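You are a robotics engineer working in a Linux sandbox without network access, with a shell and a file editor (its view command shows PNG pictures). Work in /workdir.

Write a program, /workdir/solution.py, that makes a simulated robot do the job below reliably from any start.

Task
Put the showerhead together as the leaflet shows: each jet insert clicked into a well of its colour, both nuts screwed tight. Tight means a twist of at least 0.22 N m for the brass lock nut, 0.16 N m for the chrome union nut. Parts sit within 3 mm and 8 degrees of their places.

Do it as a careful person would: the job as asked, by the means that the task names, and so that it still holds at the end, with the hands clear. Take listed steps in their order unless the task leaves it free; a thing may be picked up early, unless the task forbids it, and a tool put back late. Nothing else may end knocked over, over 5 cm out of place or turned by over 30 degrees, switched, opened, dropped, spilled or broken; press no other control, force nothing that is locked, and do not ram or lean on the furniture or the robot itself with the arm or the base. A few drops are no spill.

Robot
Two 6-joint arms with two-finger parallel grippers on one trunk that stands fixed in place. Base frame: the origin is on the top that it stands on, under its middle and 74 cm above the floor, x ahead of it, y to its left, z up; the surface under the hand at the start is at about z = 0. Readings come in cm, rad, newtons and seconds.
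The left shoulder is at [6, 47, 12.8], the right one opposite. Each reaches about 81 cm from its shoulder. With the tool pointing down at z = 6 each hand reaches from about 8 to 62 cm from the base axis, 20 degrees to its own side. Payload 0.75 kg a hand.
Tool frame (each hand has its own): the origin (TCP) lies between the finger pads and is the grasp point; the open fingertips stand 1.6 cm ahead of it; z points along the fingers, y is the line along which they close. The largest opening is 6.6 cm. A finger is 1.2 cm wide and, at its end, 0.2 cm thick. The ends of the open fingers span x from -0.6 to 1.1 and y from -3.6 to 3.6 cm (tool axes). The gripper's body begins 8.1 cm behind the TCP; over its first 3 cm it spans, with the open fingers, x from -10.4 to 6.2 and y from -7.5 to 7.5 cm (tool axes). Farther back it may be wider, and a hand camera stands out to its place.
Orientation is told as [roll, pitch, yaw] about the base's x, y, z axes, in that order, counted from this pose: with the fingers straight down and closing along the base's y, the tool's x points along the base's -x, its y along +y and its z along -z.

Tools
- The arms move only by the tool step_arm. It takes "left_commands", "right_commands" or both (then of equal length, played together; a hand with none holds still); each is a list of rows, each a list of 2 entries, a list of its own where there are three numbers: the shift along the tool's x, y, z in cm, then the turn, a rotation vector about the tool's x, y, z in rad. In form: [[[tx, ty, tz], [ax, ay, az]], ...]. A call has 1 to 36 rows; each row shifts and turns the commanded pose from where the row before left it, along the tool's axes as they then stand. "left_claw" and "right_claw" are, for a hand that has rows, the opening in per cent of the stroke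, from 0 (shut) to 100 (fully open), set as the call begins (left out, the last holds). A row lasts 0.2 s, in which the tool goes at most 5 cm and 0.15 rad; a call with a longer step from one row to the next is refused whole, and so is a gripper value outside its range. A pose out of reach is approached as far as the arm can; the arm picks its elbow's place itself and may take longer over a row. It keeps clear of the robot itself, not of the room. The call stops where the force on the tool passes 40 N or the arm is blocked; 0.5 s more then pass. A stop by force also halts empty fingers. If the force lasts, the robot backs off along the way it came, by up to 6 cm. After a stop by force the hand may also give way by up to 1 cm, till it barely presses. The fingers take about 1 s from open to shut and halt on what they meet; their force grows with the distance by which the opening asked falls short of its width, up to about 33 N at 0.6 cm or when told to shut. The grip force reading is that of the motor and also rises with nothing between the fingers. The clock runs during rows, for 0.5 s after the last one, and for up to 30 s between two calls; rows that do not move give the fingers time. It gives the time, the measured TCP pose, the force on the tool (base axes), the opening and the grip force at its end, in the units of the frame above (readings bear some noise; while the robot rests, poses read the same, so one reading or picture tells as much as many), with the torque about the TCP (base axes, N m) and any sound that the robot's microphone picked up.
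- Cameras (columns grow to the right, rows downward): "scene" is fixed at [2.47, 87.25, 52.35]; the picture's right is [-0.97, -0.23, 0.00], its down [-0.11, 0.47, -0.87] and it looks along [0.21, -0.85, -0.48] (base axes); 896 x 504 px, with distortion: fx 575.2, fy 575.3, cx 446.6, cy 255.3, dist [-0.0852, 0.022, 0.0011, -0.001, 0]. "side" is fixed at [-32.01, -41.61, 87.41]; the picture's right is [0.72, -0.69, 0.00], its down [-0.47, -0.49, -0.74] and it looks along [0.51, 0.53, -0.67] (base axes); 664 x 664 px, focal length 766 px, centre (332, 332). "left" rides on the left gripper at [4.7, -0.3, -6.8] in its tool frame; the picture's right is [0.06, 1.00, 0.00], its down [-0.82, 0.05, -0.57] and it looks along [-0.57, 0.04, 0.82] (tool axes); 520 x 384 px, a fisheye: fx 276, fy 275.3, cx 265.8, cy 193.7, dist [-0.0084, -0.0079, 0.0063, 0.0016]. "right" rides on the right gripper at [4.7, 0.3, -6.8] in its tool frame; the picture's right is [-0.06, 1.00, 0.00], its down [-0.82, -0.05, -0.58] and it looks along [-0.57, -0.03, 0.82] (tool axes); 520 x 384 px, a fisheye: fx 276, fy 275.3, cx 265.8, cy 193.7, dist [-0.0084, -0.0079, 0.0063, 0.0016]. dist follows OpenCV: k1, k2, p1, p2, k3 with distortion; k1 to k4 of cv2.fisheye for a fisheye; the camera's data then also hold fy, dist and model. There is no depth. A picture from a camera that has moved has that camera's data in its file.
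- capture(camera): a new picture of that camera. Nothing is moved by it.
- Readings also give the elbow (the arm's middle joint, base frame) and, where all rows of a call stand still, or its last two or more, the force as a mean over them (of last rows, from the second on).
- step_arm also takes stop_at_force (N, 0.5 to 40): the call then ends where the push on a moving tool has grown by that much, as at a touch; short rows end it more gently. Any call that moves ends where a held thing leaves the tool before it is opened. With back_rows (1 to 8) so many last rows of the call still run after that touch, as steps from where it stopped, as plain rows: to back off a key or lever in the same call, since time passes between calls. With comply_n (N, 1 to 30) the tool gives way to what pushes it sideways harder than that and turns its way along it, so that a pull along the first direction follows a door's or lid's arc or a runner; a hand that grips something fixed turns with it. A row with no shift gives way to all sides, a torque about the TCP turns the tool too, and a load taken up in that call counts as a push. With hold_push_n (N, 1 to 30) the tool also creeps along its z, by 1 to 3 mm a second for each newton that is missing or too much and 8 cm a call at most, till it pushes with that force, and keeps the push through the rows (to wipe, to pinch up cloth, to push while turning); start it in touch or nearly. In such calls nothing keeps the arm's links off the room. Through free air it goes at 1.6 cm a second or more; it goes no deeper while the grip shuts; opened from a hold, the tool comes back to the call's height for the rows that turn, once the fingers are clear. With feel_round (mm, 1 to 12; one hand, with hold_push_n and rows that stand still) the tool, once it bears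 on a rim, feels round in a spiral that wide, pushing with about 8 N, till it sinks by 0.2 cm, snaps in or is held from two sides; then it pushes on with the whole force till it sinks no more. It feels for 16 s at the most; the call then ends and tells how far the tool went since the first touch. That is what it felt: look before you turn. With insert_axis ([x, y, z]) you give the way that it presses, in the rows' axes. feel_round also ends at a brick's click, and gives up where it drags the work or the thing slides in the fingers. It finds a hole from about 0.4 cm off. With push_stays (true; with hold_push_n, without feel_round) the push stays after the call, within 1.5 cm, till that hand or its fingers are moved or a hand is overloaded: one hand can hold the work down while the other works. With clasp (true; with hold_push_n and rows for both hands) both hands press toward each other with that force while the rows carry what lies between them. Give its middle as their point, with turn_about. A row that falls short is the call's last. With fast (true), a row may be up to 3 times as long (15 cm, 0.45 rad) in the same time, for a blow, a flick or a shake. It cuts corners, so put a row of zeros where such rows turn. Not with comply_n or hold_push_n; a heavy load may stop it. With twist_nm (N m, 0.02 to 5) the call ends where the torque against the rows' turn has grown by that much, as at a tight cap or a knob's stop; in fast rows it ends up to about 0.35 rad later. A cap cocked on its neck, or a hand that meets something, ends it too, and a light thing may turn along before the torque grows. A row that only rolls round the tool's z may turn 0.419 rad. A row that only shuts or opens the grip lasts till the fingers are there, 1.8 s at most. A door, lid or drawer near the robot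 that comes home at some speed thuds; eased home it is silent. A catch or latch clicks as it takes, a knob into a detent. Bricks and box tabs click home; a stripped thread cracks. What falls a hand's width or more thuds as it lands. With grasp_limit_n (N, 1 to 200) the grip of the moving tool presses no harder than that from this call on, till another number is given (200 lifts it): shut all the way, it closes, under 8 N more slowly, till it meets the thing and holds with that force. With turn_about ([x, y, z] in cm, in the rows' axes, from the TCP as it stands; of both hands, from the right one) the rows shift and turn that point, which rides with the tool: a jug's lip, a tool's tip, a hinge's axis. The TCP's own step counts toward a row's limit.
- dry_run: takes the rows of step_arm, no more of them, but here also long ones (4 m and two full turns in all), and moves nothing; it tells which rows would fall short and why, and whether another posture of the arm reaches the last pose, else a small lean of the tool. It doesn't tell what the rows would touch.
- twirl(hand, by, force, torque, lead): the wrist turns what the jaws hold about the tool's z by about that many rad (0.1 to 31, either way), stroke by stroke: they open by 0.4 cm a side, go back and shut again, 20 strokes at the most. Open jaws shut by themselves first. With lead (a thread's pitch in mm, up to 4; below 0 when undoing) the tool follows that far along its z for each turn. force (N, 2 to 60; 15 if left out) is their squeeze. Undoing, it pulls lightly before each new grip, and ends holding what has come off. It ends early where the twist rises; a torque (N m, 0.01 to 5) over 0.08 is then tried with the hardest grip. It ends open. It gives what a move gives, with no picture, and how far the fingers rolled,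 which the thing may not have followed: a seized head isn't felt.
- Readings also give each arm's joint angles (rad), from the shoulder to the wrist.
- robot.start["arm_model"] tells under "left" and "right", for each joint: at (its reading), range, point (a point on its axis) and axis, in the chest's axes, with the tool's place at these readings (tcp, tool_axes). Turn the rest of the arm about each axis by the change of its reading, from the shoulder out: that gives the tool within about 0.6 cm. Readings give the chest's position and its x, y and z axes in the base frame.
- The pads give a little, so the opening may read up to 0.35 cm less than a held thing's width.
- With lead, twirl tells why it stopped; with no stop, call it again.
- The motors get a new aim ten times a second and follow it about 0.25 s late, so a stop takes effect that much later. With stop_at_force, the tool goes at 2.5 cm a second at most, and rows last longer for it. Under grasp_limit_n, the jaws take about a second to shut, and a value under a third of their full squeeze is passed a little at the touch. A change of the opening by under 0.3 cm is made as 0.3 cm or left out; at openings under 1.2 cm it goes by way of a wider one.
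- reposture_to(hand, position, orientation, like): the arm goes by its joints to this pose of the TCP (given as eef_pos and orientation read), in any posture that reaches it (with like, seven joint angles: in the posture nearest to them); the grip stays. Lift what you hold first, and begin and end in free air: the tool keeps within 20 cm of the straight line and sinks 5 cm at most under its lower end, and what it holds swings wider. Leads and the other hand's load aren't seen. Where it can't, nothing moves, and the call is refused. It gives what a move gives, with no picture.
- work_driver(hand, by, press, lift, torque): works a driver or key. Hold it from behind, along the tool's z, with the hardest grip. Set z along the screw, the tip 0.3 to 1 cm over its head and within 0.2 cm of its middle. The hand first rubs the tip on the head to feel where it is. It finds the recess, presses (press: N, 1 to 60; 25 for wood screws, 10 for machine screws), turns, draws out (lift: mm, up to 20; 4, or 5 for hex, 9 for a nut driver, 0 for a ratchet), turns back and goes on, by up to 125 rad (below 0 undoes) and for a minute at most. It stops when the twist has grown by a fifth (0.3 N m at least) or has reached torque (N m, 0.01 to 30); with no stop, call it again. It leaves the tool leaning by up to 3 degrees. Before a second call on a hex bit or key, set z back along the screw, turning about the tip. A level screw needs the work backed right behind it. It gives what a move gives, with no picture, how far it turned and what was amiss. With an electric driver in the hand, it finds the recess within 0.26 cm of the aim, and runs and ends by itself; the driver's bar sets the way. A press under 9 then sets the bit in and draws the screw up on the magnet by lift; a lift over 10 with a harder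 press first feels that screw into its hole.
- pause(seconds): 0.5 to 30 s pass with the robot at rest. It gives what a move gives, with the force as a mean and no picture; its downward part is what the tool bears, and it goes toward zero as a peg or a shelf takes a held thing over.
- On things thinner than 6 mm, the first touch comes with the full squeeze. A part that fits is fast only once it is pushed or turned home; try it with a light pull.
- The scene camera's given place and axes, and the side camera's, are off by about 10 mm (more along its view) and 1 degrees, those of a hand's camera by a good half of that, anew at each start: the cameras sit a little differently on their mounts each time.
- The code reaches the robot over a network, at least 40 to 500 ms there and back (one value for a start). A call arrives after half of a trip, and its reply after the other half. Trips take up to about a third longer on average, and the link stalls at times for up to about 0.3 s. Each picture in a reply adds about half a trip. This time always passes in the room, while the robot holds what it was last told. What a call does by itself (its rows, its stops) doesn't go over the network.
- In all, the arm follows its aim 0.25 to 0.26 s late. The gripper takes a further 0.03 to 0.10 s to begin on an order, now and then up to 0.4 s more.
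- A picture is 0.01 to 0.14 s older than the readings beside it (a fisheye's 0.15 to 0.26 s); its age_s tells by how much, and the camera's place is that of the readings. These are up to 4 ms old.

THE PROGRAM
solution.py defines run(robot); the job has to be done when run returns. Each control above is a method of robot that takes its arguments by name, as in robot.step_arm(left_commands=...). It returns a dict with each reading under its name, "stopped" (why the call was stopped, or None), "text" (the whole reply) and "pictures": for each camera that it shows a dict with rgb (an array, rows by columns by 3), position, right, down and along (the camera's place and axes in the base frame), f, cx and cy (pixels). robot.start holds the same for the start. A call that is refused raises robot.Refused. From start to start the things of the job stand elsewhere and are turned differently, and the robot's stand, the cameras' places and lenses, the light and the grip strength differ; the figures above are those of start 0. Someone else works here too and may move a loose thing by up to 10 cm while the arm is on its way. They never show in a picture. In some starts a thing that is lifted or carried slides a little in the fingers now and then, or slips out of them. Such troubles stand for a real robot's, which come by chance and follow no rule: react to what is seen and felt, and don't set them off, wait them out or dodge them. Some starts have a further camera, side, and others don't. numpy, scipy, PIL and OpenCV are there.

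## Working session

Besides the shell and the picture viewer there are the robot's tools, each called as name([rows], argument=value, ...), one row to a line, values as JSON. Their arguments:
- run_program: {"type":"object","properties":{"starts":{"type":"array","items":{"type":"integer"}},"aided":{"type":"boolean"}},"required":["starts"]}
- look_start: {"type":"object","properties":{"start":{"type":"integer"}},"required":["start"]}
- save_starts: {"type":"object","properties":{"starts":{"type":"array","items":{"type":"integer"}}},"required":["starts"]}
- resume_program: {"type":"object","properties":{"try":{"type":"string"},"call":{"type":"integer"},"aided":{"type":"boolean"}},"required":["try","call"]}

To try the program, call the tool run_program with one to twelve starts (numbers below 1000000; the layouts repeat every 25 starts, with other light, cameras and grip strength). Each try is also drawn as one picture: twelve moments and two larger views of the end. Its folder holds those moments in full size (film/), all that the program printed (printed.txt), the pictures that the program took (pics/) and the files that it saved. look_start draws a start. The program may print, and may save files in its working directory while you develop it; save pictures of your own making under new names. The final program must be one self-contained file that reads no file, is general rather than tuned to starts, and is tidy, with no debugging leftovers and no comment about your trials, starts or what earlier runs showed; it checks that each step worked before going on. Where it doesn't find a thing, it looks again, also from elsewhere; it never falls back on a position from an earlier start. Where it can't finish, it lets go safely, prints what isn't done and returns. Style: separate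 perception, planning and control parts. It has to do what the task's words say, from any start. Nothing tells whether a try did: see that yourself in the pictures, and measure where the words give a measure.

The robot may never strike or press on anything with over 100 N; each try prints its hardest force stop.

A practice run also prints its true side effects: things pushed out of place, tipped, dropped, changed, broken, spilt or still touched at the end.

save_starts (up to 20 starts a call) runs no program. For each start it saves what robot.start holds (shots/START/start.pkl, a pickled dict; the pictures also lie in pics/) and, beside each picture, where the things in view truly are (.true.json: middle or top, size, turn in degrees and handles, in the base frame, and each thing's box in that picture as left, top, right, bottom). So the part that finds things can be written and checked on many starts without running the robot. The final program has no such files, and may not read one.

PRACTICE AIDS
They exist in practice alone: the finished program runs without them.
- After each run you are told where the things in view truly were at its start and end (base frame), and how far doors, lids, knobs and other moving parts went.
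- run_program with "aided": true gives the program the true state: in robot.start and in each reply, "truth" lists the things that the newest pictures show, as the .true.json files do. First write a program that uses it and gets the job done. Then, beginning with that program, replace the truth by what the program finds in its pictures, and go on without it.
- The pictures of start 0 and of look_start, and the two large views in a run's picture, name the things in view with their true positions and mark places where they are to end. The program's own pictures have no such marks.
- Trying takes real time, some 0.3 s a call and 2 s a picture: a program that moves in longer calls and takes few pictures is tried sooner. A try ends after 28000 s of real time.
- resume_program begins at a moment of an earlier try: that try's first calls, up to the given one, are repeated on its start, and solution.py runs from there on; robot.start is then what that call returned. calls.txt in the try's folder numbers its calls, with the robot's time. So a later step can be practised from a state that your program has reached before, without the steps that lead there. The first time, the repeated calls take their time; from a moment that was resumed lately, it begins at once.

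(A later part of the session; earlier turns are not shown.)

run_program(starts=[52,53,54,56,57,61,62,63,64,68,72,73], aided=true)

```text
start 52: the program ran to its end; ended at 1658 s after 741 calls; force stops 0; side effects: none; picture: runs/025_start52/film.png
truly, at the start (base frame, cm): spreader disc middle [39.0, 32.5, 1.8], turned -90.0 degrees; back shell middle [39.2, -11.5, 3.3], turned -90.0 degrees; rubber washer middle [41.5, 22.5, 2.1], turned -90.0 degrees; red strainer middle [15.4, 22.7, 0.7], turned -1.0 degrees; brass swivel middle [27.5, 30.8, 3.1], turned -2.0 degrees; orange jet insert middle [18.5, 1.1, 1.4], turned 86.0 degrees; green jet insert middle [23.0, -19.3, 1.9], turned 143.0 degrees; orange jet insert middle [17.8, 6.3, 1.2], turned -90.0 degrees; green jet insert middle [20.3, 16.3, 1.9], turned -31.0 degrees; orange jet insert middle [31.0, -22.1, 1.4], turned -151.0 degrees; green jet insert middle [28.8, -2.9, 1.9], turned 134.0 degrees; brass lock nut middle [29.2, 22.8, 2.2], turned 117.0 degrees; chrome union nut middle [22.1, 39.5, 2.5], turned -134.0 degrees; face plate middle [33.1, 10.0, 4.6], turned -90.0 degrees; blue work board middle [33.0, 10.0, 1.1], turned -90.0 degrees; orange t-shirt middle [35.6, 61.8, 3.2], its own corners (two of the hem, then the upper outer ends) [[36.0, 53.9, 0.1], [35.2, 61.1, 0.1], [45.4, 66.7, 0.1], [27.9, 56.3, 0.1]], the middle of its top edge [37.9, 70.2, 0.5], 20% lying open
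truly, at the end (base frame, cm): spreader disc middle [34.2, 9.8, 4.2], turned -122.0 degrees; back shell middle [34.2, 9.8, 4.4], turned -52.0 degrees; rubber washer middle [34.2, 9.8, 6.9], turned -110.0 degrees; red strainer middle [34.2, 9.8, 10.0], turned 9.0 degrees; brass swivel middle [34.2, 9.8, 11.8], turned -23.0 degrees; orange jet insert middle [36.5, 13.4, 2.4], turned -37.0 degrees; green jet insert middle [31.9, 6.1, 2.4], turned 101.0 degrees; orange jet insert middle [29.9, 9.9, 2.4], turned -127.0 degrees; green jet insert middle [38.5, 9.7, 2.4], turned 32.0 degrees; orange jet insert middle [36.2, 6.0, 2.4], turned -160.0 degrees; green jet insert middle [32.2, 13.6, 2.4], turned 137.0 degrees; brass lock nut middle [34.2, 9.8, 8.5], turned 100.0 degrees; chrome union nut middle [34.2, 9.8, 10.5], turned -165.0 degrees; orange t-shirt middle [35.6, 61.8, 3.2], its own corners (two of the hem, then the upper outer ends) [[36.0, 53.9, 0.1], [35.2, 61.1, 0.1], [45.4, 66.7, 0.1], [27.9, 56.3, 0.1]], the middle of its top edge [37.9, 70.2, 0.5], 20% lying open; face plate middle [33.1, 9.8, 4.6], turned -92.0 degrees; blue work board middle [33.0, 10.0, 1.1], turned -90.0 degrees

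start 53: the program ran to its end; ended at 1126 s after 551 calls; force stops 0; side effects: none; picture: runs/025_start53/film.png
truly, at the start (base frame, cm): spreader disc middle [37.1, 32.8, 1.8], turned 4.0 degrees; back shell middle [41.4, -10.5, 3.3], turned -91.0 degrees; rubber washer middle [41.5, 22.5, 2.1], turned -90.0 degrees; red strainer middle [20.3, 39.3, 1.6], turned -47.0 degrees; brass swivel middle [16.2, 25.7, 2.2], turned 143.0 degrees; orange jet insert middle [13.0, -4.1, 1.0], turned 107.0 degrees; green jet insert middle [28.1, -6.4, 1.9], turned -67.0 degrees; orange jet insert middle [16.8, 5.6, 1.2], turned -87.0 degrees; green jet insert middle [16.8, -18.8, 1.2], turned -87.0 degrees; orange jet insert middle [30.7, -22.1, 1.4], turned 173.0 degrees; green jet insert middle [27.7, -17.1, 1.9], turned 76.0 degrees; brass lock nut middle [24.7, 26.1, 2.2], turned 13.0 degrees; chrome union nut middle [26.5, 33.0, 2.5], turned -116.0 degrees; face plate middle [33.1, 10.0, 4.6], turned -90.0 degrees; blue work board middle [33.0, 10.0, 1.1], turned -90.0 degrees; orange t-shirt middle [35.6, 61.8, 3.2], its own corners (two of the hem, then the upper outer ends) [[36.0, 53.9, 0.1], [35.2, 61.1, 0.1], [45.4, 66.7, 0.1], [27.9, 56.3, 0.1]], the middle of its top edge [37.9, 70.2, 0.5], 20% lying open
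truly, at the end (base frame, cm): spreader disc middle [34.1, 10.0, 4.2], turned -24.0 degrees; back shell middle [34.1, 10.1, 4.4], turned -51.0 degrees; rubber washer middle [34.0, 10.1, 6.9], turned -112.0 degrees; red strainer middle [20.3, 39.3, 1.6], turned -47.0 degrees; brass swivel middle [16.2, 25.7, 2.2], turned 143.0 degrees; orange jet insert middle [36.3, 13.8, 2.4], turned 24.0 degrees; green jet insert middle [38.4, 10.0, 2.4], turned -90.0 degrees; orange jet insert middle [36.2, 6.3, 2.4], turned -137.0 degrees; green jet insert middle [31.9, 6.3, 2.4], turned 97.0 degrees; orange jet insert middle [29.8, 10.1, 2.4], turned -145.0 degrees; green jet insert middle [32.0, 13.8, 2.4], turned 101.0 degrees; brass lock nut middle [34.1, 10.1, 8.5], turned 6.0 degrees; chrome union nut middle [26.5, 33.0, 2.5], turned -116.0 degrees; orange t-shirt middle [35.6, 61.8, 3.2], its own corners (two of the hem, then the upper outer ends) [[36.0, 53.9, 0.1], [35.2, 61.1, 0.1], [45.4, 66.7, 0.1], [27.9, 56.3, 0.1]], the middle of its top edge [37.9, 70.2, 0.5], 20% lying open; face plate middle [33.0, 10.1, 4.6], turned -90.0 degrees; blue work board middle [33.0, 10.0, 1.1], turned -90.0 degrees

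start 54: the program ran to its end; ended at 1740 s after 882 calls; force stops 0; side effects: none; picture: runs/025_start54/film.png
truly, at the start (base frame, cm): spreader disc middle [39.4, 38.2, 1.8], turned -112.0 degrees; back shell middle [39.2, -11.5, 3.3], turned -90.0 degrees; rubber washer middle [41.5, 22.5, 2.1], turned -90.0 degrees; red strainer middle [26.4, 29.5, 1.6], turned -112.0 degrees; brass swivel middle [13.3, 35.8, 1.1], turned -82.0 degrees; orange jet insert middle [8.0, 4.8, 1.0], turned -172.0 degrees; green jet insert middle [30.9, -22.2, 1.3], turned -115.0 degrees; orange jet insert middle [18.3, -9.2, 1.3], turned 147.0 degrees; green jet insert middle [28.4, -12.0, 1.9], turned 89.0 degrees; orange jet insert middle [27.0, -4.3, 1.9], turned -114.0 degrees; green jet insert middle [25.3, -15.8, 1.9], turned -90.0 degrees; brass lock nut middle [20.0, 29.7, 2.2], turned -130.0 degrees; chrome union nut middle [12.7, 26.3, 1.6], turned -106.0 degrees; orange t-shirt middle [35.6, 61.8, 3.2], its own corners (two of the hem, then the upper outer ends) [[36.0, 53.9, 0.1], [35.2, 61.1, 0.1], [45.4, 66.7, 0.1], [27.9, 56.3, 0.1]], the middle of its top edge [37.9, 70.2, 0.5], 20% lying open; face plate middle [33.1, 10.0, 4.6], turned -90.0 degrees; blue work board middle [33.0, 10.0, 1.1], turned -90.0 degrees
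truly, at the end (base frame, cm): spreader disc middle [34.2, 9.9, 4.2], turned -153.0 degrees; back shell middle [34.2, 9.9, 4.4], turned -53.0 degrees; rubber washer middle [34.2, 9.9, 6.9], turned -110.0 degrees; red strainer middle [34.1, 9.9, 10.0], turned -126.0 degrees; brass swivel middle [13.3, 35.8, 1.1], turned -82.0 degrees; orange jet insert middle [36.2, 6.2, 2.4], turned 134.0 degrees; green jet insert middle [31.9, 6.2, 2.4], turned 179.0 degrees; orange jet insert middle [29.9, 10.0, 2.4], turned 154.0 degrees; green jet insert middle [38.5, 9.8, 2.4], turned -159.0 degrees; orange jet insert middle [36.4, 13.5, 2.4], turned -167.0 degrees; green jet insert middle [32.1, 13.7, 2.4], turned -68.0 degrees; brass lock nut middle [34.2, 9.9, 8.5], turned -136.0 degrees; chrome union nut middle [12.7, 26.3, 1.6], turned -106.0 degrees; orange t-shirt middle [35.6, 61.8, 3.2], its own corners (two of the hem, then the upper outer ends) [[36.0, 53.9, 0.1], [35.2, 61.1, 0.1], [45.4, 66.7, 0.1], [27.9, 56.3, 0.1]], the middle of its top edge [37.9, 70.2, 0.5], 20% lying open; face plate middle [33.1, 9.9, 4.6], turned -92.0 degrees; blue work board middle [33.0, 10.0, 1.1], turned -90.0 degrees

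start 56: the program ran to its end; ended at 1869 s after 875 calls; force stops 0; side effects: none; picture: runs/025_start56/film.png
truly, at the start (base frame, cm): spreader disc middle [39.0, 32.5, 1.8], turned -90.0 degrees; back shell middle [39.2, -11.5, 3.3], turned -90.0 degrees; rubber washer middle [41.5, 22.5, 2.1], turned -90.0 degrees; red strainer middle [30.0, 32.8, 1.6], turned -104.0 degrees; brass swivel middle [34.6, 47.1, 1.1], turned 1.0 degrees; orange jet insert middle [21.4, -7.6, 1.9], turned -141.0 degrees; green jet insert middle [24.6, -14.1, 1.9], turned 48.0 degrees; orange jet insert middle [11.1, 7.5, 1.0], turned 7.0 degrees; green jet insert middle [27.9, -1.0, 1.9], turned -64.0 degrees; orange jet insert middle [20.0, -14.9, 1.9], turned -69.0 degrees; green jet insert middle [21.4, 14.6, 1.9], turned 4.0 degrees; brass lock nut middle [4.1, 21.3, 1.3], turned -132.0 degrees; chrome union nut middle [22.5, 38.4, 2.5], turned 104.0 degrees; orange t-shirt middle [35.6, 61.8, 3.2], its own corners (two of the hem, then the upper outer ends) [[36.0, 53.9, 0.1], [35.2, 61.1, 0.1], [45.4, 66.7, 0.1], [27.9, 56.3, 0.1]], the middle of its top edge [37.9, 70.2, 0.5], 20% lying open; face plate middle [33.1, 10.0, 4.6], turned -90.0 degrees; blue work board middle [33.0, 10.0, 1.1], turned -90.0 degrees
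truly, at the end (base frame, cm): spreader disc middle [34.3, 9.9, 4.2], turned -122.0 degrees; back shell middle [34.3, 9.8, 4.4], turned -48.0 degrees; rubber washer middle [34.3, 9.8, 6.9], turned -104.0 degrees; red strainer middle [34.3, 9.8, 10.0], turned -135.0 degrees; brass swivel middle [34.3, 9.8, 11.8], turned -20.0 degrees; orange jet insert middle [36.5, 13.5, 2.4], turned 173.0 degrees; green jet insert middle [32.0, 6.2, 2.4], turned 4.0 degrees; orange jet insert middle [30.0, 9.9, 2.4], turned 86.0 degrees; green jet insert middle [32.2, 13.6, 2.4], turned -8.0 degrees; orange jet insert middle [36.3, 6.0, 2.4], turned -56.0 degrees; green jet insert middle [38.6, 9.7, 2.4], turned 69.0 degrees; brass lock nut middle [34.3, 9.8, 8.5], turned -99.0 degrees; chrome union nut middle [34.3, 9.8, 10.5], turned 49.0 degrees; orange t-shirt middle [35.6, 61.8, 3.2], its own corners (two of the hem, then the upper outer ends) [[36.0, 53.9, 0.1], [35.2, 61.1, 0.1], [45.4, 66.7, 0.1], [27.9, 56.3, 0.1]], the middle of its top edge [37.9, 70.2, 0.5], 20% lying open; face plate middle [33.2, 9.8, 4.6], turned -92.0 degrees; blue work board middle [33.0, 10.0, 1.1], turned -90.0 degrees

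start 57: the program ran to its end; ended at 1151 s after 429 calls; force stops 0; side effects: none; picture: runs/025_start57/film.png
truly, at the start (base frame, cm): spreader disc middle [42.1, 40.7, 1.8], turned 6.0 degrees; back shell middle [39.2, -11.5, 3.3], turned -90.0 degrees; rubber washer middle [41.5, 22.5, 2.1], turned -90.0 degrees; red strainer middle [11.0, 20.3, 0.7], turned 66.0 degrees; brass swivel middle [13.7, 23.8, 1.1], turned -92.0 degrees; orange jet insert middle [11.9, 5.2, 1.0], turned 84.0 degrees; green jet insert middle [22.3, 11.4, 1.9], turned 80.0 degrees; orange jet insert middle [15.7, -6.8, 1.0], turned 135.0 degrees; green jet insert middle [21.4, -19.0, 1.9], turned 91.0 degrees; orange jet insert middle [16.9, -14.5, 1.2], turned -91.0 degrees; green jet insert middle [26.5, -1.7, 1.9], turned 42.0 degrees; brass lock nut middle [20.7, 45.8, 1.3], turned 141.0 degrees; chrome union nut middle [20.8, 35.4, 2.5], turned -29.0 degrees; face plate middle [33.1, 10.0, 4.6], turned -90.0 degrees; blue work board middle [33.0, 10.0, 1.1], turned -90.0 degrees; orange t-shirt middle [35.6, 61.8, 3.2], its own corners (two of the hem, then the upper outer ends) [[36.0, 53.9, 0.1], [35.2, 61.1, 0.1], [45.4, 66.7, 0.1], [27.9, 56.3, 0.1]], the middle of its top edge [37.9, 70.2, 0.5], 20% lying open
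truly, at the end (base frame, cm): spreader disc middle [42.1, 40.7, 1.8], turned 6.0 degrees; back shell middle [39.2, -11.5, 3.3], turned -90.0 degrees; rubber washer middle [41.5, 22.5, 2.1], turned -90.0 degrees; red strainer middle [11.0, 20.3, 0.7], turned 66.0 degrees; brass swivel middle [13.7, 23.8, 1.1], turned -92.0 degrees; orange jet insert middle [36.3, 13.7, 2.4], turned 49.0 degrees; green jet insert middle [38.4, 10.0, 2.4], turned 126.0 degrees; orange jet insert middle [29.8, 10.0, 2.4], turned -146.0 degrees; green jet insert middle [32.0, 6.3, 2.4], turned 49.0 degrees; orange jet insert middle [16.9, -14.5, 1.2], turned -91.0 degrees; green jet insert middle [32.0, 13.7, 2.4], turned 49.0 degrees; brass lock nut middle [20.7, 45.8, 1.3], turned 141.0 degrees; chrome union nut middle [20.8, 35.4, 2.5], turned -28.0 degrees; orange t-shirt middle [35.6, 61.8, 3.2], its own corners (two of the hem, then the upper outer ends) [[36.0, 53.9, 0.1], [35.2, 61.1, 0.1], [45.4, 66.7, 0.1], [27.9, 56.3, 0.1]], the middle of its top edge [37.9, 70.2, 0.5], 20% lying open; face plate middle [33.0, 10.0, 4.6], turned -90.0 degrees; blue work board middle [33.0, 10.0, 1.1], turned -90.0 degrees

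start 61: the program ran to its end; ended at 1516 s after 711 calls; force stops 0; side effects: none; picture: runs/025_start61/film.png
truly, at the start (base frame, cm): spreader disc middle [43.4, 39.4, 1.8], turned 95.0 degrees; back shell middle [39.2, -11.5, 3.3], turned -90.0 degrees; rubber washer middle [41.5, 22.5, 2.1], turned -90.0 degrees; red strainer middle [23.7, 41.6, 1.2], turned -35.0 degrees; brass swivel middle [28.4, 35.8, 3.1], turned -139.0 degrees; orange jet insert middle [12.6, 5.9, 1.0], turned -23.0 degrees; green jet insert middle [31.8, -1.0, 1.9], turned -100.0 degrees; orange jet insert middle [14.5, -4.5, 1.0], turned 109.0 degrees; green jet insert middle [24.2, -14.3, 1.9], turned -83.0 degrees; orange jet insert middle [23.8, -20.1, 1.9], turned -80.0 degrees; green jet insert middle [29.2, -11.3, 1.9], turned 170.0 degrees; brass lock nut middle [9.7, 24.0, 1.3], turned -177.0 degrees; chrome union nut middle [25.4, 21.5, 2.5], turned 75.0 degrees; orange t-shirt middle [35.6, 61.8, 3.2], its own corners (two of the hem, then the upper outer ends) [[36.0, 53.9, 0.1], [35.2, 61.1, 0.1], [45.4, 66.7, 0.1], [27.9, 56.3, 0.1]], the middle of its top edge [37.9, 70.2, 0.5], 20% lying open; face plate middle [33.1, 10.0, 4.6], turned -90.0 degrees; blue work board middle [33.0, 10.0, 1.1], turned -90.0 degrees
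truly, at the end (base frame, cm): spreader disc middle [34.2, 9.8, 4.2], turned 53.0 degrees; back shell middle [34.2, 9.8, 4.4], turned -52.0 degrees; rubber washer middle [34.3, 9.8, 6.9], turned -105.0 degrees; red strainer middle [34.3, 9.8, 10.0], turned 135.0 degrees; brass swivel middle [34.3, 9.8, 11.8], turned -157.0 degrees; orange jet insert middle [36.5, 13.5, 2.4], turned -65.0 degrees; green jet insert middle [38.5, 9.7, 2.4], turned -36.0 degrees; orange jet insert middle [30.0, 9.9, 2.4], turned -172.0 degrees; green jet insert middle [32.2, 13.6, 2.4], turned -51.0 degrees; orange jet insert middle [36.3, 6.0, 2.4], turned -58.0 degrees; green jet insert middle [32.0, 6.2, 2.4], turned 177.0 degrees; brass lock nut middle [34.2, 9.8, 8.5], turned -158.0 degrees; chrome union nut middle [34.2, 9.8, 10.5], turned 31.0 degrees; orange t-shirt middle [35.6, 61.8, 3.2], its own corners (two of the hem, then the upper outer ends) [[36.0, 53.9, 0.1], [35.2, 61.1, 0.1], [45.4, 66.7, 0.1], [27.9, 56.3, 0.1]], the middle of its top edge [37.9, 70.2, 0.5], 20% lying open; face plate middle [33.1, 9.8, 4.6], turned -92.0 degrees; blue work board middle [33.0, 10.0, 1.1], turned -90.0 degrees

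start 62: the program ran to its end; ended at 1900 s after 829 calls; force stops 0; side effects: none; picture: runs/025_start62/film.png
truly, at the start (base frame, cm): spreader disc middle [40.4, 41.3, 1.8], turned 80.0 degrees; back shell middle [39.2, -11.5, 3.3], turned -90.0 degrees; rubber washer middle [41.5, 22.5, 2.1], turned -90.0 degrees; red strainer middle [18.5, 27.3, 1.1], turned -161.0 degrees; brass swivel middle [15.0, 37.5, 1.1], turned 62.0 degrees; orange jet insert middle [11.5, -3.7, 1.0], turned 0.0 degrees; green jet insert middle [29.5, -0.8, 1.9], turned 135.0 degrees; orange jet insert middle [10.6, 5.4, 1.0], turned 154.0 degrees; green jet insert middle [28.0, -17.0, 1.9], turned 6.0 degrees; orange jet insert middle [27.6, -8.1, 1.9], turned -91.0 degrees; green jet insert middle [20.3, -19.0, 1.9], turned -148.0 degrees; brass lock nut middle [26.9, 42.3, 1.8], turned 104.0 degrees; chrome union nut middle [23.0, 21.3, 2.5], turned -69.0 degrees; orange t-shirt middle [35.6, 61.8, 3.2], its own corners (two of the hem, then the upper outer ends) [[36.0, 53.9, 0.1], [35.2, 61.1, 0.1], [45.4, 66.7, 0.1], [27.9, 56.3, 0.1]], the middle of its top edge [37.9, 70.2, 0.5], 20% lying open; face plate middle [33.1, 10.0, 4.6], turned -90.0 degrees; blue work board middle [33.0, 10.0, 1.1], turned -90.0 degrees
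truly, at the end (base frame, cm): spreader disc middle [34.1, 10.0, 4.2], turned 46.0 degrees; back shell middle [34.0, 10.0, 4.4], turned -52.0 degrees; rubber washer middle [34.0, 9.9, 6.9], turned -109.0 degrees; red strainer middle [34.1, 10.0, 10.0], turned 156.0 degrees; brass swivel middle [34.1, 10.0, 11.8], turned 110.0 degrees; orange jet insert middle [29.7, 10.0, 2.4], turned 68.0 degrees; green jet insert middle [38.3, 9.9, 2.4], turned -147.0 degrees; orange jet insert middle [36.2, 13.7, 2.4], turned 144.0 degrees; green jet insert middle [31.9, 13.7, 2.4], turned 32.0 degrees; orange jet insert middle [36.1, 6.2, 2.4], turned -72.0 degrees; green jet insert middle [31.8, 6.3, 2.4], turned 162.0 degrees; brass lock nut middle [34.0, 10.0, 8.5], turned 104.0 degrees; chrome union nut middle [34.0, 10.0, 10.5], turned -58.0 degrees; orange t-shirt middle [35.6, 61.8, 3.2], its own corners (two of the hem, then the upper outer ends) [[36.0, 53.9, 0.1], [35.2, 61.1, 0.1], [45.4, 66.7, 0.1], [27.9, 56.3, 0.1]], the middle of its top edge [37.9, 70.2, 0.5], 20% lying open; face plate middle [32.9, 10.0, 4.6], turned -91.0 degrees; blue work board middle [33.0, 10.0, 1.1], turned -90.0 degrees

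start 63: the program ran to its end; ended at 1557 s after 749 calls; force stops 0; side effects: none; picture: runs/025_start63/film.png
truly, at the start (base frame, cm): spreader disc middle [39.0, 32.5, 1.8], turned -90.0 degrees; back shell middle [39.2, -11.5, 3.3], turned -90.0 degrees; rubber washer middle [41.5, 22.5, 2.1], turned -90.0 degrees; red strainer middle [25.1, 35.9, 1.6], turned -102.0 degrees; brass swivel middle [27.7, 40.9, 3.1], turned 100.0 degrees; orange jet insert middle [11.8, -9.6, 1.0], turned 16.0 degrees; green jet insert middle [21.5, -19.0, 1.9], turned 47.0 degrees; orange jet insert middle [18.4, -6.2, 1.4], turned 171.0 degrees; green jet insert middle [17.2, 10.6, 1.2], turned 92.0 degrees; orange jet insert middle [30.4, -23.9, 1.2], turned -178.0 degrees; green jet insert middle [22.0, 14.8, 1.9], turned -91.0 degrees; brass lock nut middle [19.6, 28.1, 2.2], turned 71.0 degrees; chrome union nut middle [17.8, 34.3, 2.1], turned 108.0 degrees; orange t-shirt middle [35.6, 61.8, 3.2], its own corners (two of the hem, then the upper outer ends) [[36.0, 53.9, 0.1], [35.2, 61.1, 0.1], [45.4, 66.7, 0.1], [27.9, 56.3, 0.1]], the middle of its top edge [37.9, 70.2, 0.5], 20% lying open; face plate middle [33.1, 10.0, 4.6], turned -90.0 degrees; blue work board middle [33.0, 10.0, 1.1], turned -90.0 degrees
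truly, at the end (base frame, cm): spreader disc middle [34.1, 10.1, 4.2], turned -120.0 degrees; back shell middle [34.1, 10.0, 4.4], turned -51.0 degrees; rubber washer middle [34.1, 10.0, 6.9], turned -108.0 degrees; red strainer middle [34.1, 10.0, 10.0], turned -129.0 degrees; brass swivel middle [34.2, 10.0, 11.8], turned 60.0 degrees; orange jet insert middle [36.3, 13.7, 2.4], turned -20.0 degrees; green jet insert middle [32.0, 13.8, 2.4], turned 65.0 degrees; orange jet insert middle [29.8, 10.1, 2.4], turned -172.0 degrees; green jet insert middle [32.0, 6.3, 2.4], turned 73.0 degrees; orange jet insert middle [36.3, 6.3, 2.4], turned -95.0 degrees; green jet insert middle [38.4, 10.0, 2.4], turned -28.0 degrees; brass lock nut middle [34.1, 10.0, 8.5], turned 8.0 degrees; chrome union nut middle [34.1, 10.0, 10.5], turned 105.0 degrees; orange t-shirt middle [35.6, 61.8, 3.2], its own corners (two of the hem, then the upper outer ends) [[36.0, 53.9, 0.1], [35.2, 61.1, 0.1], [45.4, 66.7, 0.1], [27.9, 56.3, 0.1]], the middle of its top edge [37.9, 70.2, 0.5], 20% lying open; face plate middle [33.0, 10.0, 4.6], turned -90.0 degrees; blue work board middle [33.0, 10.0, 1.1], turned -90.0 degrees

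start 64: the program ran to its end; ended at 1486 s after 690 calls; force stops 0; side effects: none; picture: runs/025_start64/film.png
truly, at the start (base frame, cm): spreader disc middle [42.4, 39.4, 1.8], turned -97.0 degrees; back shell middle [39.2, -11.5, 3.3], turned -90.0 degrees; rubber washer middle [41.5, 22.5, 2.1], turned -90.0 degrees; red strainer middle [15.1, 21.5, 0.7], turned -21.0 degrees; brass swivel middle [27.1, 32.0, 3.1], turned 90.0 degrees; orange jet insert middle [10.7, -7.5, 1.0], turned 91.0 degrees; green jet insert middle [27.3, -7.9, 1.9], turned -118.0 degrees; orange jet insert middle [13.5, -2.9, 1.0], turned -43.0 degrees; green jet insert middle [28.3, -22.3, 1.3], turned 29.0 degrees; orange jet insert middle [19.9, -20.4, 1.9], turned 150.0 degrees; green jet insert middle [28.0, -14.5, 1.9], turned -90.0 degrees; brass lock nut middle [23.7, 42.5, 1.8], turned 133.0 degrees; chrome union nut middle [12.8, 32.0, 1.6], turned -153.0 degrees; orange t-shirt middle [35.6, 61.8, 3.2], its own corners (two of the hem, then the upper outer ends) [[36.0, 53.9, 0.1], [35.2, 61.1, 0.1], [45.4, 66.7, 0.1], [27.9, 56.3, 0.1]], the middle of its top edge [37.9, 70.2, 0.5], 20% lying open; face plate middle [33.1, 10.0, 4.6], turned -90.0 degrees; blue work board middle [33.0, 10.0, 1.1], turned -90.0 degrees
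truly, at the end (base frame, cm): spreader disc middle [34.2, 9.8, 4.2], turned -140.0 degrees; back shell middle [34.1, 9.8, 4.4], turned -37.0 degrees; rubber washer middle [34.2, 9.8, 6.9], turned -130.0 degrees; red strainer middle [34.2, 9.8, 10.0], turned -7.0 degrees; brass swivel middle [34.2, 9.8, 11.8], turned 68.0 degrees; orange jet insert middle [36.5, 13.5, 2.4], turned 55.0 degrees; green jet insert middle [38.5, 9.7, 2.4], turned -42.0 degrees; orange jet insert middle [29.9, 10.0, 2.4], turned 36.0 degrees; green jet insert middle [31.9, 6.2, 2.4], turned -43.0 degrees; orange jet insert middle [36.2, 6.0, 2.4], turned 179.0 degrees; green jet insert middle [32.2, 13.6, 2.4], turned -69.0 degrees; brass lock nut middle [34.2, 9.8, 8.5], turned 133.0 degrees; chrome union nut middle [34.2, 9.8, 10.5], turned 166.0 degrees; orange t-shirt middle [35.6, 61.8, 3.2], its own corners (two of the hem, then the upper outer ends) [[36.0, 53.9, 0.1], [35.2, 61.1, 0.1], [45.4, 66.7, 0.1], [27.9, 56.3, 0.1]], the middle of its top edge [37.9, 70.2, 0.5], 20% lying open; face plate middle [33.1, 9.9, 4.6], turned -92.0 degrees; blue work board middle [33.0, 10.0, 1.1], turned -90.0 degrees

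start 68: the program ran to its end; ended at 1632 s after 731 calls; force stops 0; side effects: none; picture: runs/025_start68/film.png
truly, at the start (base frame, cm): spreader disc middle [39.5, 41.4, 1.7], turned -39.0 degrees; back shell middle [39.2, -11.5, 3.3], turned -90.0 degrees; rubber washer middle [41.5, 22.5, 2.1], turned -90.0 degrees; red strainer middle [20.5, 20.2, 1.6], turned -150.0 degrees; brass swivel middle [12.9, 34.7, 1.1], turned 126.0 degrees; orange jet insert middle [10.0, 5.5, 1.0], turned -142.0 degrees; green jet insert middle [16.9, -23.4, 1.2], turned 178.0 degrees; orange jet insert middle [12.8, -0.3, 1.0], turned -60.0 degrees; green jet insert middle [20.0, 15.7, 1.9], turned 169.0 degrees; orange jet insert middle [20.7, -14.6, 1.9], turned 69.0 degrees; green jet insert middle [26.6, -19.6, 1.9], turned 48.0 degrees; brass lock nut middle [20.0, 28.0, 2.2], turned 151.0 degrees; chrome union nut middle [9.4, 24.0, 1.6], turned -50.0 degrees; face plate middle [33.1, 10.0, 4.6], turned -90.0 degrees; blue work board middle [33.0, 10.0, 1.1], turned -90.0 degrees; orange t-shirt middle [35.6, 61.8, 3.2], its own corners (two of the hem, then the upper outer ends) [[36.0, 53.9, 0.1], [35.2, 61.1, 0.1], [45.4, 66.7, 0.1], [27.9, 56.3, 0.1]], the middle of its top edge [37.9, 70.2, 0.5], 20% lying open
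truly, at the end (base frame, cm): spreader disc middle [34.2, 9.7, 4.2], turned -77.0 degrees; back shell middle [34.2, 9.7, 4.4], turned -51.0 degrees; rubber washer middle [34.2, 9.8, 6.9], turned -109.0 degrees; red strainer middle [34.2, 9.7, 10.0], turned -146.0 degrees; brass swivel middle [34.2, 9.8, 11.8], turned 103.0 degrees; orange jet insert middle [36.5, 13.4, 2.4], turned -152.0 degrees; green jet insert middle [32.0, 6.1, 2.4], turned 178.0 degrees; orange jet insert middle [29.9, 9.9, 2.4], turned 11.0 degrees; green jet insert middle [38.5, 9.7, 2.4], turned -126.0 degrees; orange jet insert middle [36.3, 6.0, 2.4], turned 82.0 degrees; green jet insert middle [32.2, 13.6, 2.4], turned 72.0 degrees; brass lock nut middle [34.2, 9.8, 8.5], turned 143.0 degrees; chrome union nut middle [34.2, 9.8, 10.5], turned -32.0 degrees; orange t-shirt middle [35.6, 61.8, 3.2], its own corners (two of the hem, then the upper outer ends) [[36.0, 53.9, 0.1], [35.2, 61.1, 0.1], [45.4, 66.7, 0.1], [27.9, 56.3, 0.1]], the middle of its top edge [37.9, 70.2, 0.5], 20% lying open; face plate middle [33.1, 9.8, 4.6], turned -92.0 degrees; blue work board middle [33.0, 10.0, 1.1], turned -90.0 degrees

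start 72: the program ran to its end; ended at 2207 s after 945 calls; force stops 0; side effects: none; picture: runs/025_start72/film.png
truly, at the start (base frame, cm): spreader disc middle [40.8, 36.8, 1.8], turned 3.0 degrees; back shell middle [39.2, -11.5, 3.3], turned -90.0 degrees; rubber washer middle [41.5, 22.5, 2.1], turned -90.0 degrees; red strainer middle [11.8, 23.9, 0.7], turned -162.0 degrees; brass swivel middle [13.3, 30.7, 2.2], turned -128.0 degrees; orange jet insert middle [20.1, -7.7, 1.9], turned 101.0 degrees; green jet insert middle [23.0, -16.1, 1.9], turned 94.0 degrees; orange jet insert middle [15.4, -7.7, 1.0], turned -121.0 degrees; green jet insert middle [18.4, 11.6, 1.4], turned 80.0 degrees; orange jet insert middle [28.8, -16.3, 1.9], turned -115.0 degrees; green jet insert middle [23.4, -20.2, 1.9], turned -125.0 degrees; brass lock nut middle [30.2, 22.4, 2.2], turned 93.0 degrees; chrome union nut middle [24.6, 42.0, 2.2], turned 84.0 degrees; face plate middle [33.1, 10.0, 4.6], turned -90.0 degrees; blue work board middle [33.0, 10.0, 1.1], turned -90.0 degrees; orange t-shirt middle [35.6, 61.8, 3.2], its own corners (two of the hem, then the upper outer ends) [[36.0, 53.9, 0.1], [35.2, 61.1, 0.1], [45.4, 66.7, 0.1], [27.9, 56.3, 0.1]], the middle of its top edge [37.9, 70.2, 0.5], 20% lying open
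truly, at the end (base frame, cm): spreader disc middle [34.2, 9.8, 4.2], turned -35.0 degrees; back shell middle [34.2, 9.8, 4.4], turned -98.0 degrees; rubber washer middle [34.1, 9.9, 6.9], turned -102.0 degrees; red strainer middle [34.1, 9.8, 10.0], turned -161.0 degrees; brass swivel middle [34.2, 9.8, 11.8], turned -122.0 degrees; orange jet insert middle [36.4, 13.5, 2.4], turned 24.0 degrees; green jet insert middle [32.1, 13.6, 2.4], turned 121.0 degrees; orange jet insert middle [29.9, 10.0, 2.4], turned -34.0 degrees; green jet insert middle [38.4, 9.7, 2.4], turned 91.0 degrees; orange jet insert middle [36.2, 6.1, 2.4], turned -92.0 degrees; green jet insert middle [31.9, 6.2, 2.4], turned -164.0 degrees; brass lock nut middle [34.2, 9.8, 8.5], turned 76.0 degrees; chrome union nut middle [34.2, 9.8, 10.5], turned -69.0 degrees; orange t-shirt middle [35.6, 61.8, 3.2], its own corners (two of the hem, then the upper outer ends) [[36.0, 53.9, 0.1], [35.2, 61.1, 0.1], [45.4, 66.7, 0.1], [27.9, 56.3, 0.1]], the middle of its top edge [37.9, 70.2, 0.5], 20% lying open; face plate middle [33.1, 9.9, 4.6], turned -92.0 degrees; blue work board middle [33.0, 10.0, 1.1], turned -90.0 degrees

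start 73: the program ran to its end; ended at 1479 s after 732 calls; force stops 0; side effects: none; picture: runs/025_start73/film.png
truly, at the start (base frame, cm): spreader disc middle [39.9, 34.6, 1.8], turned 161.0 degrees; back shell middle [40.1, -9.4, 3.3], turned 173.0 degrees; rubber washer middle [41.5, 22.5, 2.1], turned -90.0 degrees; red strainer middle [11.4, 20.9, 0.7], turned 126.0 degrees; brass swivel middle [28.5, 38.7, 3.1], turned 85.0 degrees; orange jet insert middle [21.9, -12.4, 1.9], turned 97.0 degrees; green jet insert middle [29.1, -7.9, 1.9], turned -124.0 degrees; orange jet insert middle [19.8, 7.5, 1.9], turned -155.0 degrees; green jet insert middle [26.7, -19.5, 1.9], turned -172.0 degrees; orange jet insert middle [27.1, -12.8, 1.9], turned 47.0 degrees; green jet insert middle [18.4, -17.3, 1.4], turned 102.0 degrees; brass lock nut middle [33.0, 22.5, 2.2], turned -90.0 degrees; chrome union nut middle [18.5, 30.1, 2.2], turned 65.0 degrees; face plate middle [33.1, 10.0, 4.6], turned -90.0 degrees; blue work board middle [33.0, 10.0, 1.1], turned -90.0 degrees; showerhead leaflet middle [60.3, 12.9, 13.3], turned -88.0 degrees
truly, at the end (base frame, cm): spreader disc middle [34.3, 9.8, 4.2], turned 125.0 degrees; back shell middle [34.2, 9.8, 4.4], turned -150.0 degrees; rubber washer middle [34.2, 9.8, 6.9], turned -97.0 degrees; red strainer middle [34.2, 9.8, 10.0], turned 150.0 degrees; brass swivel middle [34.3, 9.7, 11.8], turned 47.0 degrees; orange jet insert middle [29.9, 9.9, 2.4], turned 170.0 degrees; green jet insert middle [38.5, 9.6, 2.4], turned -15.0 degrees; orange jet insert middle [36.5, 13.4, 2.4], turned 154.0 degrees; green jet insert middle [32.2, 13.6, 2.4], turned -145.0 degrees; orange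 jet insert middle [36.2, 6.0, 2.4], turned 67.0 degrees; green jet insert middle [31.9, 6.1, 2.4], turned -45.0 degrees; brass lock nut middle [34.2, 9.8, 8.5], turned -109.0 degrees; chrome union nut middle [34.2, 9.8, 10.5], turned -16.0 degrees; orange t-shirt middle [35.6, 61.8, 3.2], its own corners (two of the hem, then the upper outer ends) [[36.0, 53.9, 0.1], [35.2, 61.1, 0.1], [45.4, 66.7, 0.1], [27.9, 56.3, 0.1]], the middle of its top edge [37.9, 70.2, 0.5], 20% lying open; face plate middle [33.1, 9.8, 4.6], turned -92.0 degrees; blue work board middle [33.0, 10.0, 1.1], turned -90.0 degrees
```

```bash
cd /workdir && for s in 52 53 54 56 57 61 62 63 64 68 72 73; do echo "== $s"; grep -v '^\[' runs/025_start$s/out.txt | grep -v '^      ' | cut -c1-170 | head -20; grep -c . runs/025_start$s/out.txt; grep "TROUBLE\|MISSED" runs/025_start$s/out.txt | cut -c1-150 | head; done
```

```text
== 52
The showerhead is put together.
real 2602 cpu 53
251
== 53
red strainer: it cannot be taken where it lies
red strainer: it cannot be taken where it lies
red strainer: it cannot be taken where it lies
red strainer: it cannot be taken where it lies
red strainer: it cannot be taken where it lies
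Not mounted: red strainer, brass swivel, chrome union nut
real 1692 cpu 48
211
== 54
brass swivel: the left arm was stopped on its way
brass swivel: the left arm was stopped on its way
brass swivel: the fingers do not get round it
brass swivel: the fingers do not get round it
brass swivel: the fingers do not get round it
brass swivel: the fingers do not get round it
brass swivel: the fingers do not get round it
brass swivel: the fingers do not get round it
brass swivel: the fingers do not get round it
brass swivel: the fingers do not get round it
brass swivel: the fingers do not get round it
brass swivel: the fingers do not get round it
brass swivel: the fingers do not get round it
brass swivel: the fingers do not get round it
brass swivel: it could not be taken
brass swivel: the fingers do not get round it
brass swivel: the fingers do not get round it
brass swivel: the fingers do not get round it
brass swivel: the fingers do not get round it
brass swivel: the fingers do not get round it
566
[608 t1222]   take TROUBLE the left arm was stopped on its way
[609 t1226]   take TROUBLE the left arm was stopped on its way
[613 t1233]   take TROUBLE the fingers do not get round it
[617 t1240]   take TROUBLE the fingers do not get round it
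[621 t1248]   take TROUBLE the fingers do not get round it
[625 t1256]   take TROUBLE the fingers do not get round it
[629 t1263]   take TROUBLE the fingers do not get round it
[633 t1271]   take TROUBLE the fingers do not get round it
[637 t1278]   take TROUBLE the fingers do not get round it
[641 t1286]   take TROUBLE the fingers do not get round it
== 56
green jet insert: the green jet insert slipped out of the fingers
The showerhead is put together.
real 2842 cpu 93
304
[137 t326]   take TROUBLE the green jet insert slipped out of the fingers
== 57
orange jet insert: it could not be taken
orange jet insert: it could not be taken
orange jet insert: it could not be taken
orange jet insert: it could not be taken
orange jet insert: it could not be taken
Not mounted: orange jet insert, spreader disc, back shell, rubber washer, brass lock nut, red strainer, brass swivel, chrome union nut
real 1285 cpu 117
235
[16 t0]  add_kit -> MISSED
== 61
green jet insert or orange jet insert: the green jet insert slipped out of the fingers
red strainer: the left arm was stopped on its way
red strainer: the fingers do not get round it
red strainer: the fingers do not get round it
The showerhead is put together.
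real 2571 cpu 43
262
[138 t296]   put_down TROUBLE the green jet insert slipped out of the fingers
[506 t1083]   take TROUBLE the left arm was stopped on its way
[510 t1091]   take TROUBLE the fingers do not get round it
[514 t1102]   take TROUBLE the fingers do not get round it
== 62
red strainer: the red strainer slipped out of the fingers
brass swivel: the fingers do not get round it
brass swivel: the fingers do not get round it
brass swivel: the fingers do not get round it
The showerhead is put together.
real 2853 cpu 83
292
[569 t1277]   take TROUBLE the red strainer slipped out of the fingers
[631 t1414]   take TROUBLE the fingers do not get round it
[635 t1427]   take TROUBLE the fingers do not get round it
[640 t1446]   take TROUBLE the fingers do not get round it
== 63
green jet insert or orange jet insert: it could not be taken
The showerhead is put together.
real 2428 cpu 87
281
== 64
The showerhead is put together.
real 2443 cpu 39
235
== 68
The showerhead is put together.
real 2590 cpu 71
258
== 72
back shell: the fingers do not get round it
red strainer: the red strainer slipped out of the fingers
The showerhead is put together.
real 3093 cpu 108
362
[16 t0]  add_kit -> MISSED
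[548 t1331]   take TROUBLE the fingers do not get round it
[743 t1764]   put_down TROUBLE the red strainer slipped out of the fingers
== 73
The showerhead is put together.
real 2338 cpu 40
249
```

```bash
cd /workdir && grep -n "strainer" runs/025_start53/out.txt | cut -c1-220 | head -30; echo; sed -n '/take <brass swivel/,$p' runs/025_start54/out.txt | cut -c1-260 | head -40
```

```text
205:red strainer: it cannot be taken where it lies
206:red strainer: it cannot be taken where it lies
207:red strainer: it cannot be taken where it lies
208:red strainer: it cannot be taken where it lies
209:red strainer: it cannot be taken where it lies
210:Not mounted: red strainer, brass swivel, chrome union nut

[607 t1196]  take <brass swivel [12.81 35.72  0.88] t97 h-174 s0.88 d19 err[-0.49 -0.08 -0.22] T98><grasp c13.5 L slant-135 tilt38 yaw6>
[608 t1222]   step -> left hand out of reach, approached as far as the arm can: row 18 (row 18: the arm would meet the robot's body; short by 2.4 cm and 0.0 rad) tip[14.8  35.82  9.36] F[-0.2  0.4 -0.9] o4.11 snaps6
[608 t1222]   take TROUBLE the left arm was stopped on its way
brass swivel: the left arm was stopped on its way
[608 t1222]  take <brass swivel [12.81 35.72  0.88] t97 h-174 s0.88 d19 err[-0.49 -0.08 -0.22] T98><grasp c15.5 L slant-135 tilt38 yaw6>
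[609 t1226]   step -> left hand out of reach, approached as far as the arm can: row 6 (row 6: the arm would meet the robot's body; short by 2.2 cm and 0.0 rad) tip[15.27 36.62  7.31] F[0.4 0.3 1.5] o4.11 snaps6
[609 t1226]   take TROUBLE the left arm was stopped on its way
brass swivel: the left arm was stopped on its way
[609 t1226]  take <brass swivel [12.81 35.72  0.88] t97 h-174 s0.88 d19 err[-0.49 -0.08 -0.22] T98><grasp c17.5 L slant-135 tilt38 yaw6>
[611 t1226]   inspect -> <brass swivel [12.69 35.55  1.03] t98 h-174 s0.83 d14 err[-0.61 -0.25 -0.07] T98>
[612 t1231]   step -> left hand out of reach, approached as far as the arm can: row 3 (row 3: the arm would meet the robot's body; short by 0.7 cm and 0.017 rad) tip[14.5  35.89  2.32] F[1.1 0.2 0.6] o4.11 snaps6
[613 t1233]   take TROUBLE the fingers do not get round it
brass swivel: the fingers do not get round it
[613 t1233]  take <brass swivel [12.69 35.55  1.03] t98 h-174 s0.83 d14 err[-0.61 -0.25 -0.07] T98><grasp c19.0 L slant-135 tilt37 yaw6>
[615 t1233]   inspect -> <brass swivel [12.68 35.57  1.  ] t98 h-174 s0.81 d14 err[-0.62 -0.23 -0.1 ] T98>
[616 t1239]   step -> left hand out of reach, approached as far as the arm can: row 3 (row 3: the arm would meet the robot's body; short by 0.7 cm and 0.0 rad) tip[14.38 35.75  2.25] F[ 0.9 -0.2  2. ] o4.11 snaps6
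[617 t1240]   take TROUBLE the fingers do not get round it
brass swivel: the fingers do not get round it
[617 t1240]  take <brass swivel [12.68 35.57  1.  ] t98 h-174 s0.81 d14 err[-0.62 -0.23 -0.1 ] T98><grasp c21.1 L slant-135 tilt37 yaw6>
[619 t1240]   inspect -> <brass swivel [12.66 35.55  1.01] t98 h-174 s0.84 d14 err[-0.64 -0.25 -0.09] T98>
[620 t1246]   step -> left hand out of reach, approached as far as the arm can: row 4 (row 4: the arm would meet the robot's body; short by 0.4 cm and 0.0 rad) tip[14.28 35.59  1.94] F[0.9 0.5 0. ] o4.11 snaps6
[621 t1248]   take TROUBLE the fingers do not get round it
brass swivel: the fingers do not get round it
[621 t1248]  take <brass swivel [12.66 35.55  1.01] t98 h-174 s0.84 d14 err[-0.64 -0.25 -0.09] T98><grasp c23.1 L slant-135 tilt37 yaw6>
[623 t1248]   inspect -> <brass swivel [12.68 35.55  1.03] t98 h-174 s0.82 d14 err[-0.62 -0.25 -0.07] T98>
[624 t1254]   step -> left hand out of reach, approached as far as the arm can: row 3 (row 3: the arm would meet the robot's body; short by 0.4 cm and 0.0 rad) tip[14.22 35.61  2.1 ] F[ 0.6 -0.2  1.5] o4.11 snaps6
[625 t1256]   take TROUBLE the fingers do not get round it
brass swivel: the fingers do not get round it
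[625 t1256]  take <brass swivel [12.68 35.55  1.03] t98 h-174 s0.82 d14 err[-0.62 -0.25 -0.07] T98><grasp c24.9 L slant-135 tilt37 yaw6>
[627 t1256]   inspect -> <brass swivel [12.68 35.54  1.02] t98 h-174 s0.83 d14 err[-0.62 -0.26 -0.08] T98>
[628 t1261]   step -> left hand out of reach, approached as far as the arm can: row 3 (row 3: the arm would meet the robot's body; short by 0.8 cm and 0.0 rad) tip[14.43 35.78  2.3 ] F[-0.1 -0.4  1.7] o4.11 snaps6
[629 t1263]   take TROUBLE the fingers do not get round it
brass swivel: the fingers do not get round it
[629 t1263]  take <brass swivel [12.68 35.54  1.02] t98 h-174 s0.83 d14 err[-0.62 -0.26 -0.08] T98><grasp c27.0 L slant-135 tilt37 yaw6>
[631 t1263]   inspect -> <brass swivel [12.66 35.55  1.02] t98 h-174 s0.84 d14 err[-0.64 -0.25 -0.08] T98>
[632 t1269]   step -> left hand out of reach, approached as far as the arm can: row 3 (row 3: the arm would meet the robot's body; short by 0.5 cm and 0.0 rad) tip[14.39 35.76  2.23] F[ 0.7 -0.3  1.4] o4.11 snaps6
[633 t1271]   take TROUBLE the fingers do not get round it
brass swivel: the fingers do not get round it
[633 t1271]  take <brass swivel [12.66 35.55  1.02] t98 h-174 s0.84 d14 err[-0.64 -0.25 -0.08] T98><grasp c29.2 L slant-135 tilt37 yaw6>
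[635 t1271]   inspect -> <brass swivel [12.67 35.57  1.01] t98 h-174 s0.81 d14 err[-0.63 -0.23 -0.09] T98>
```

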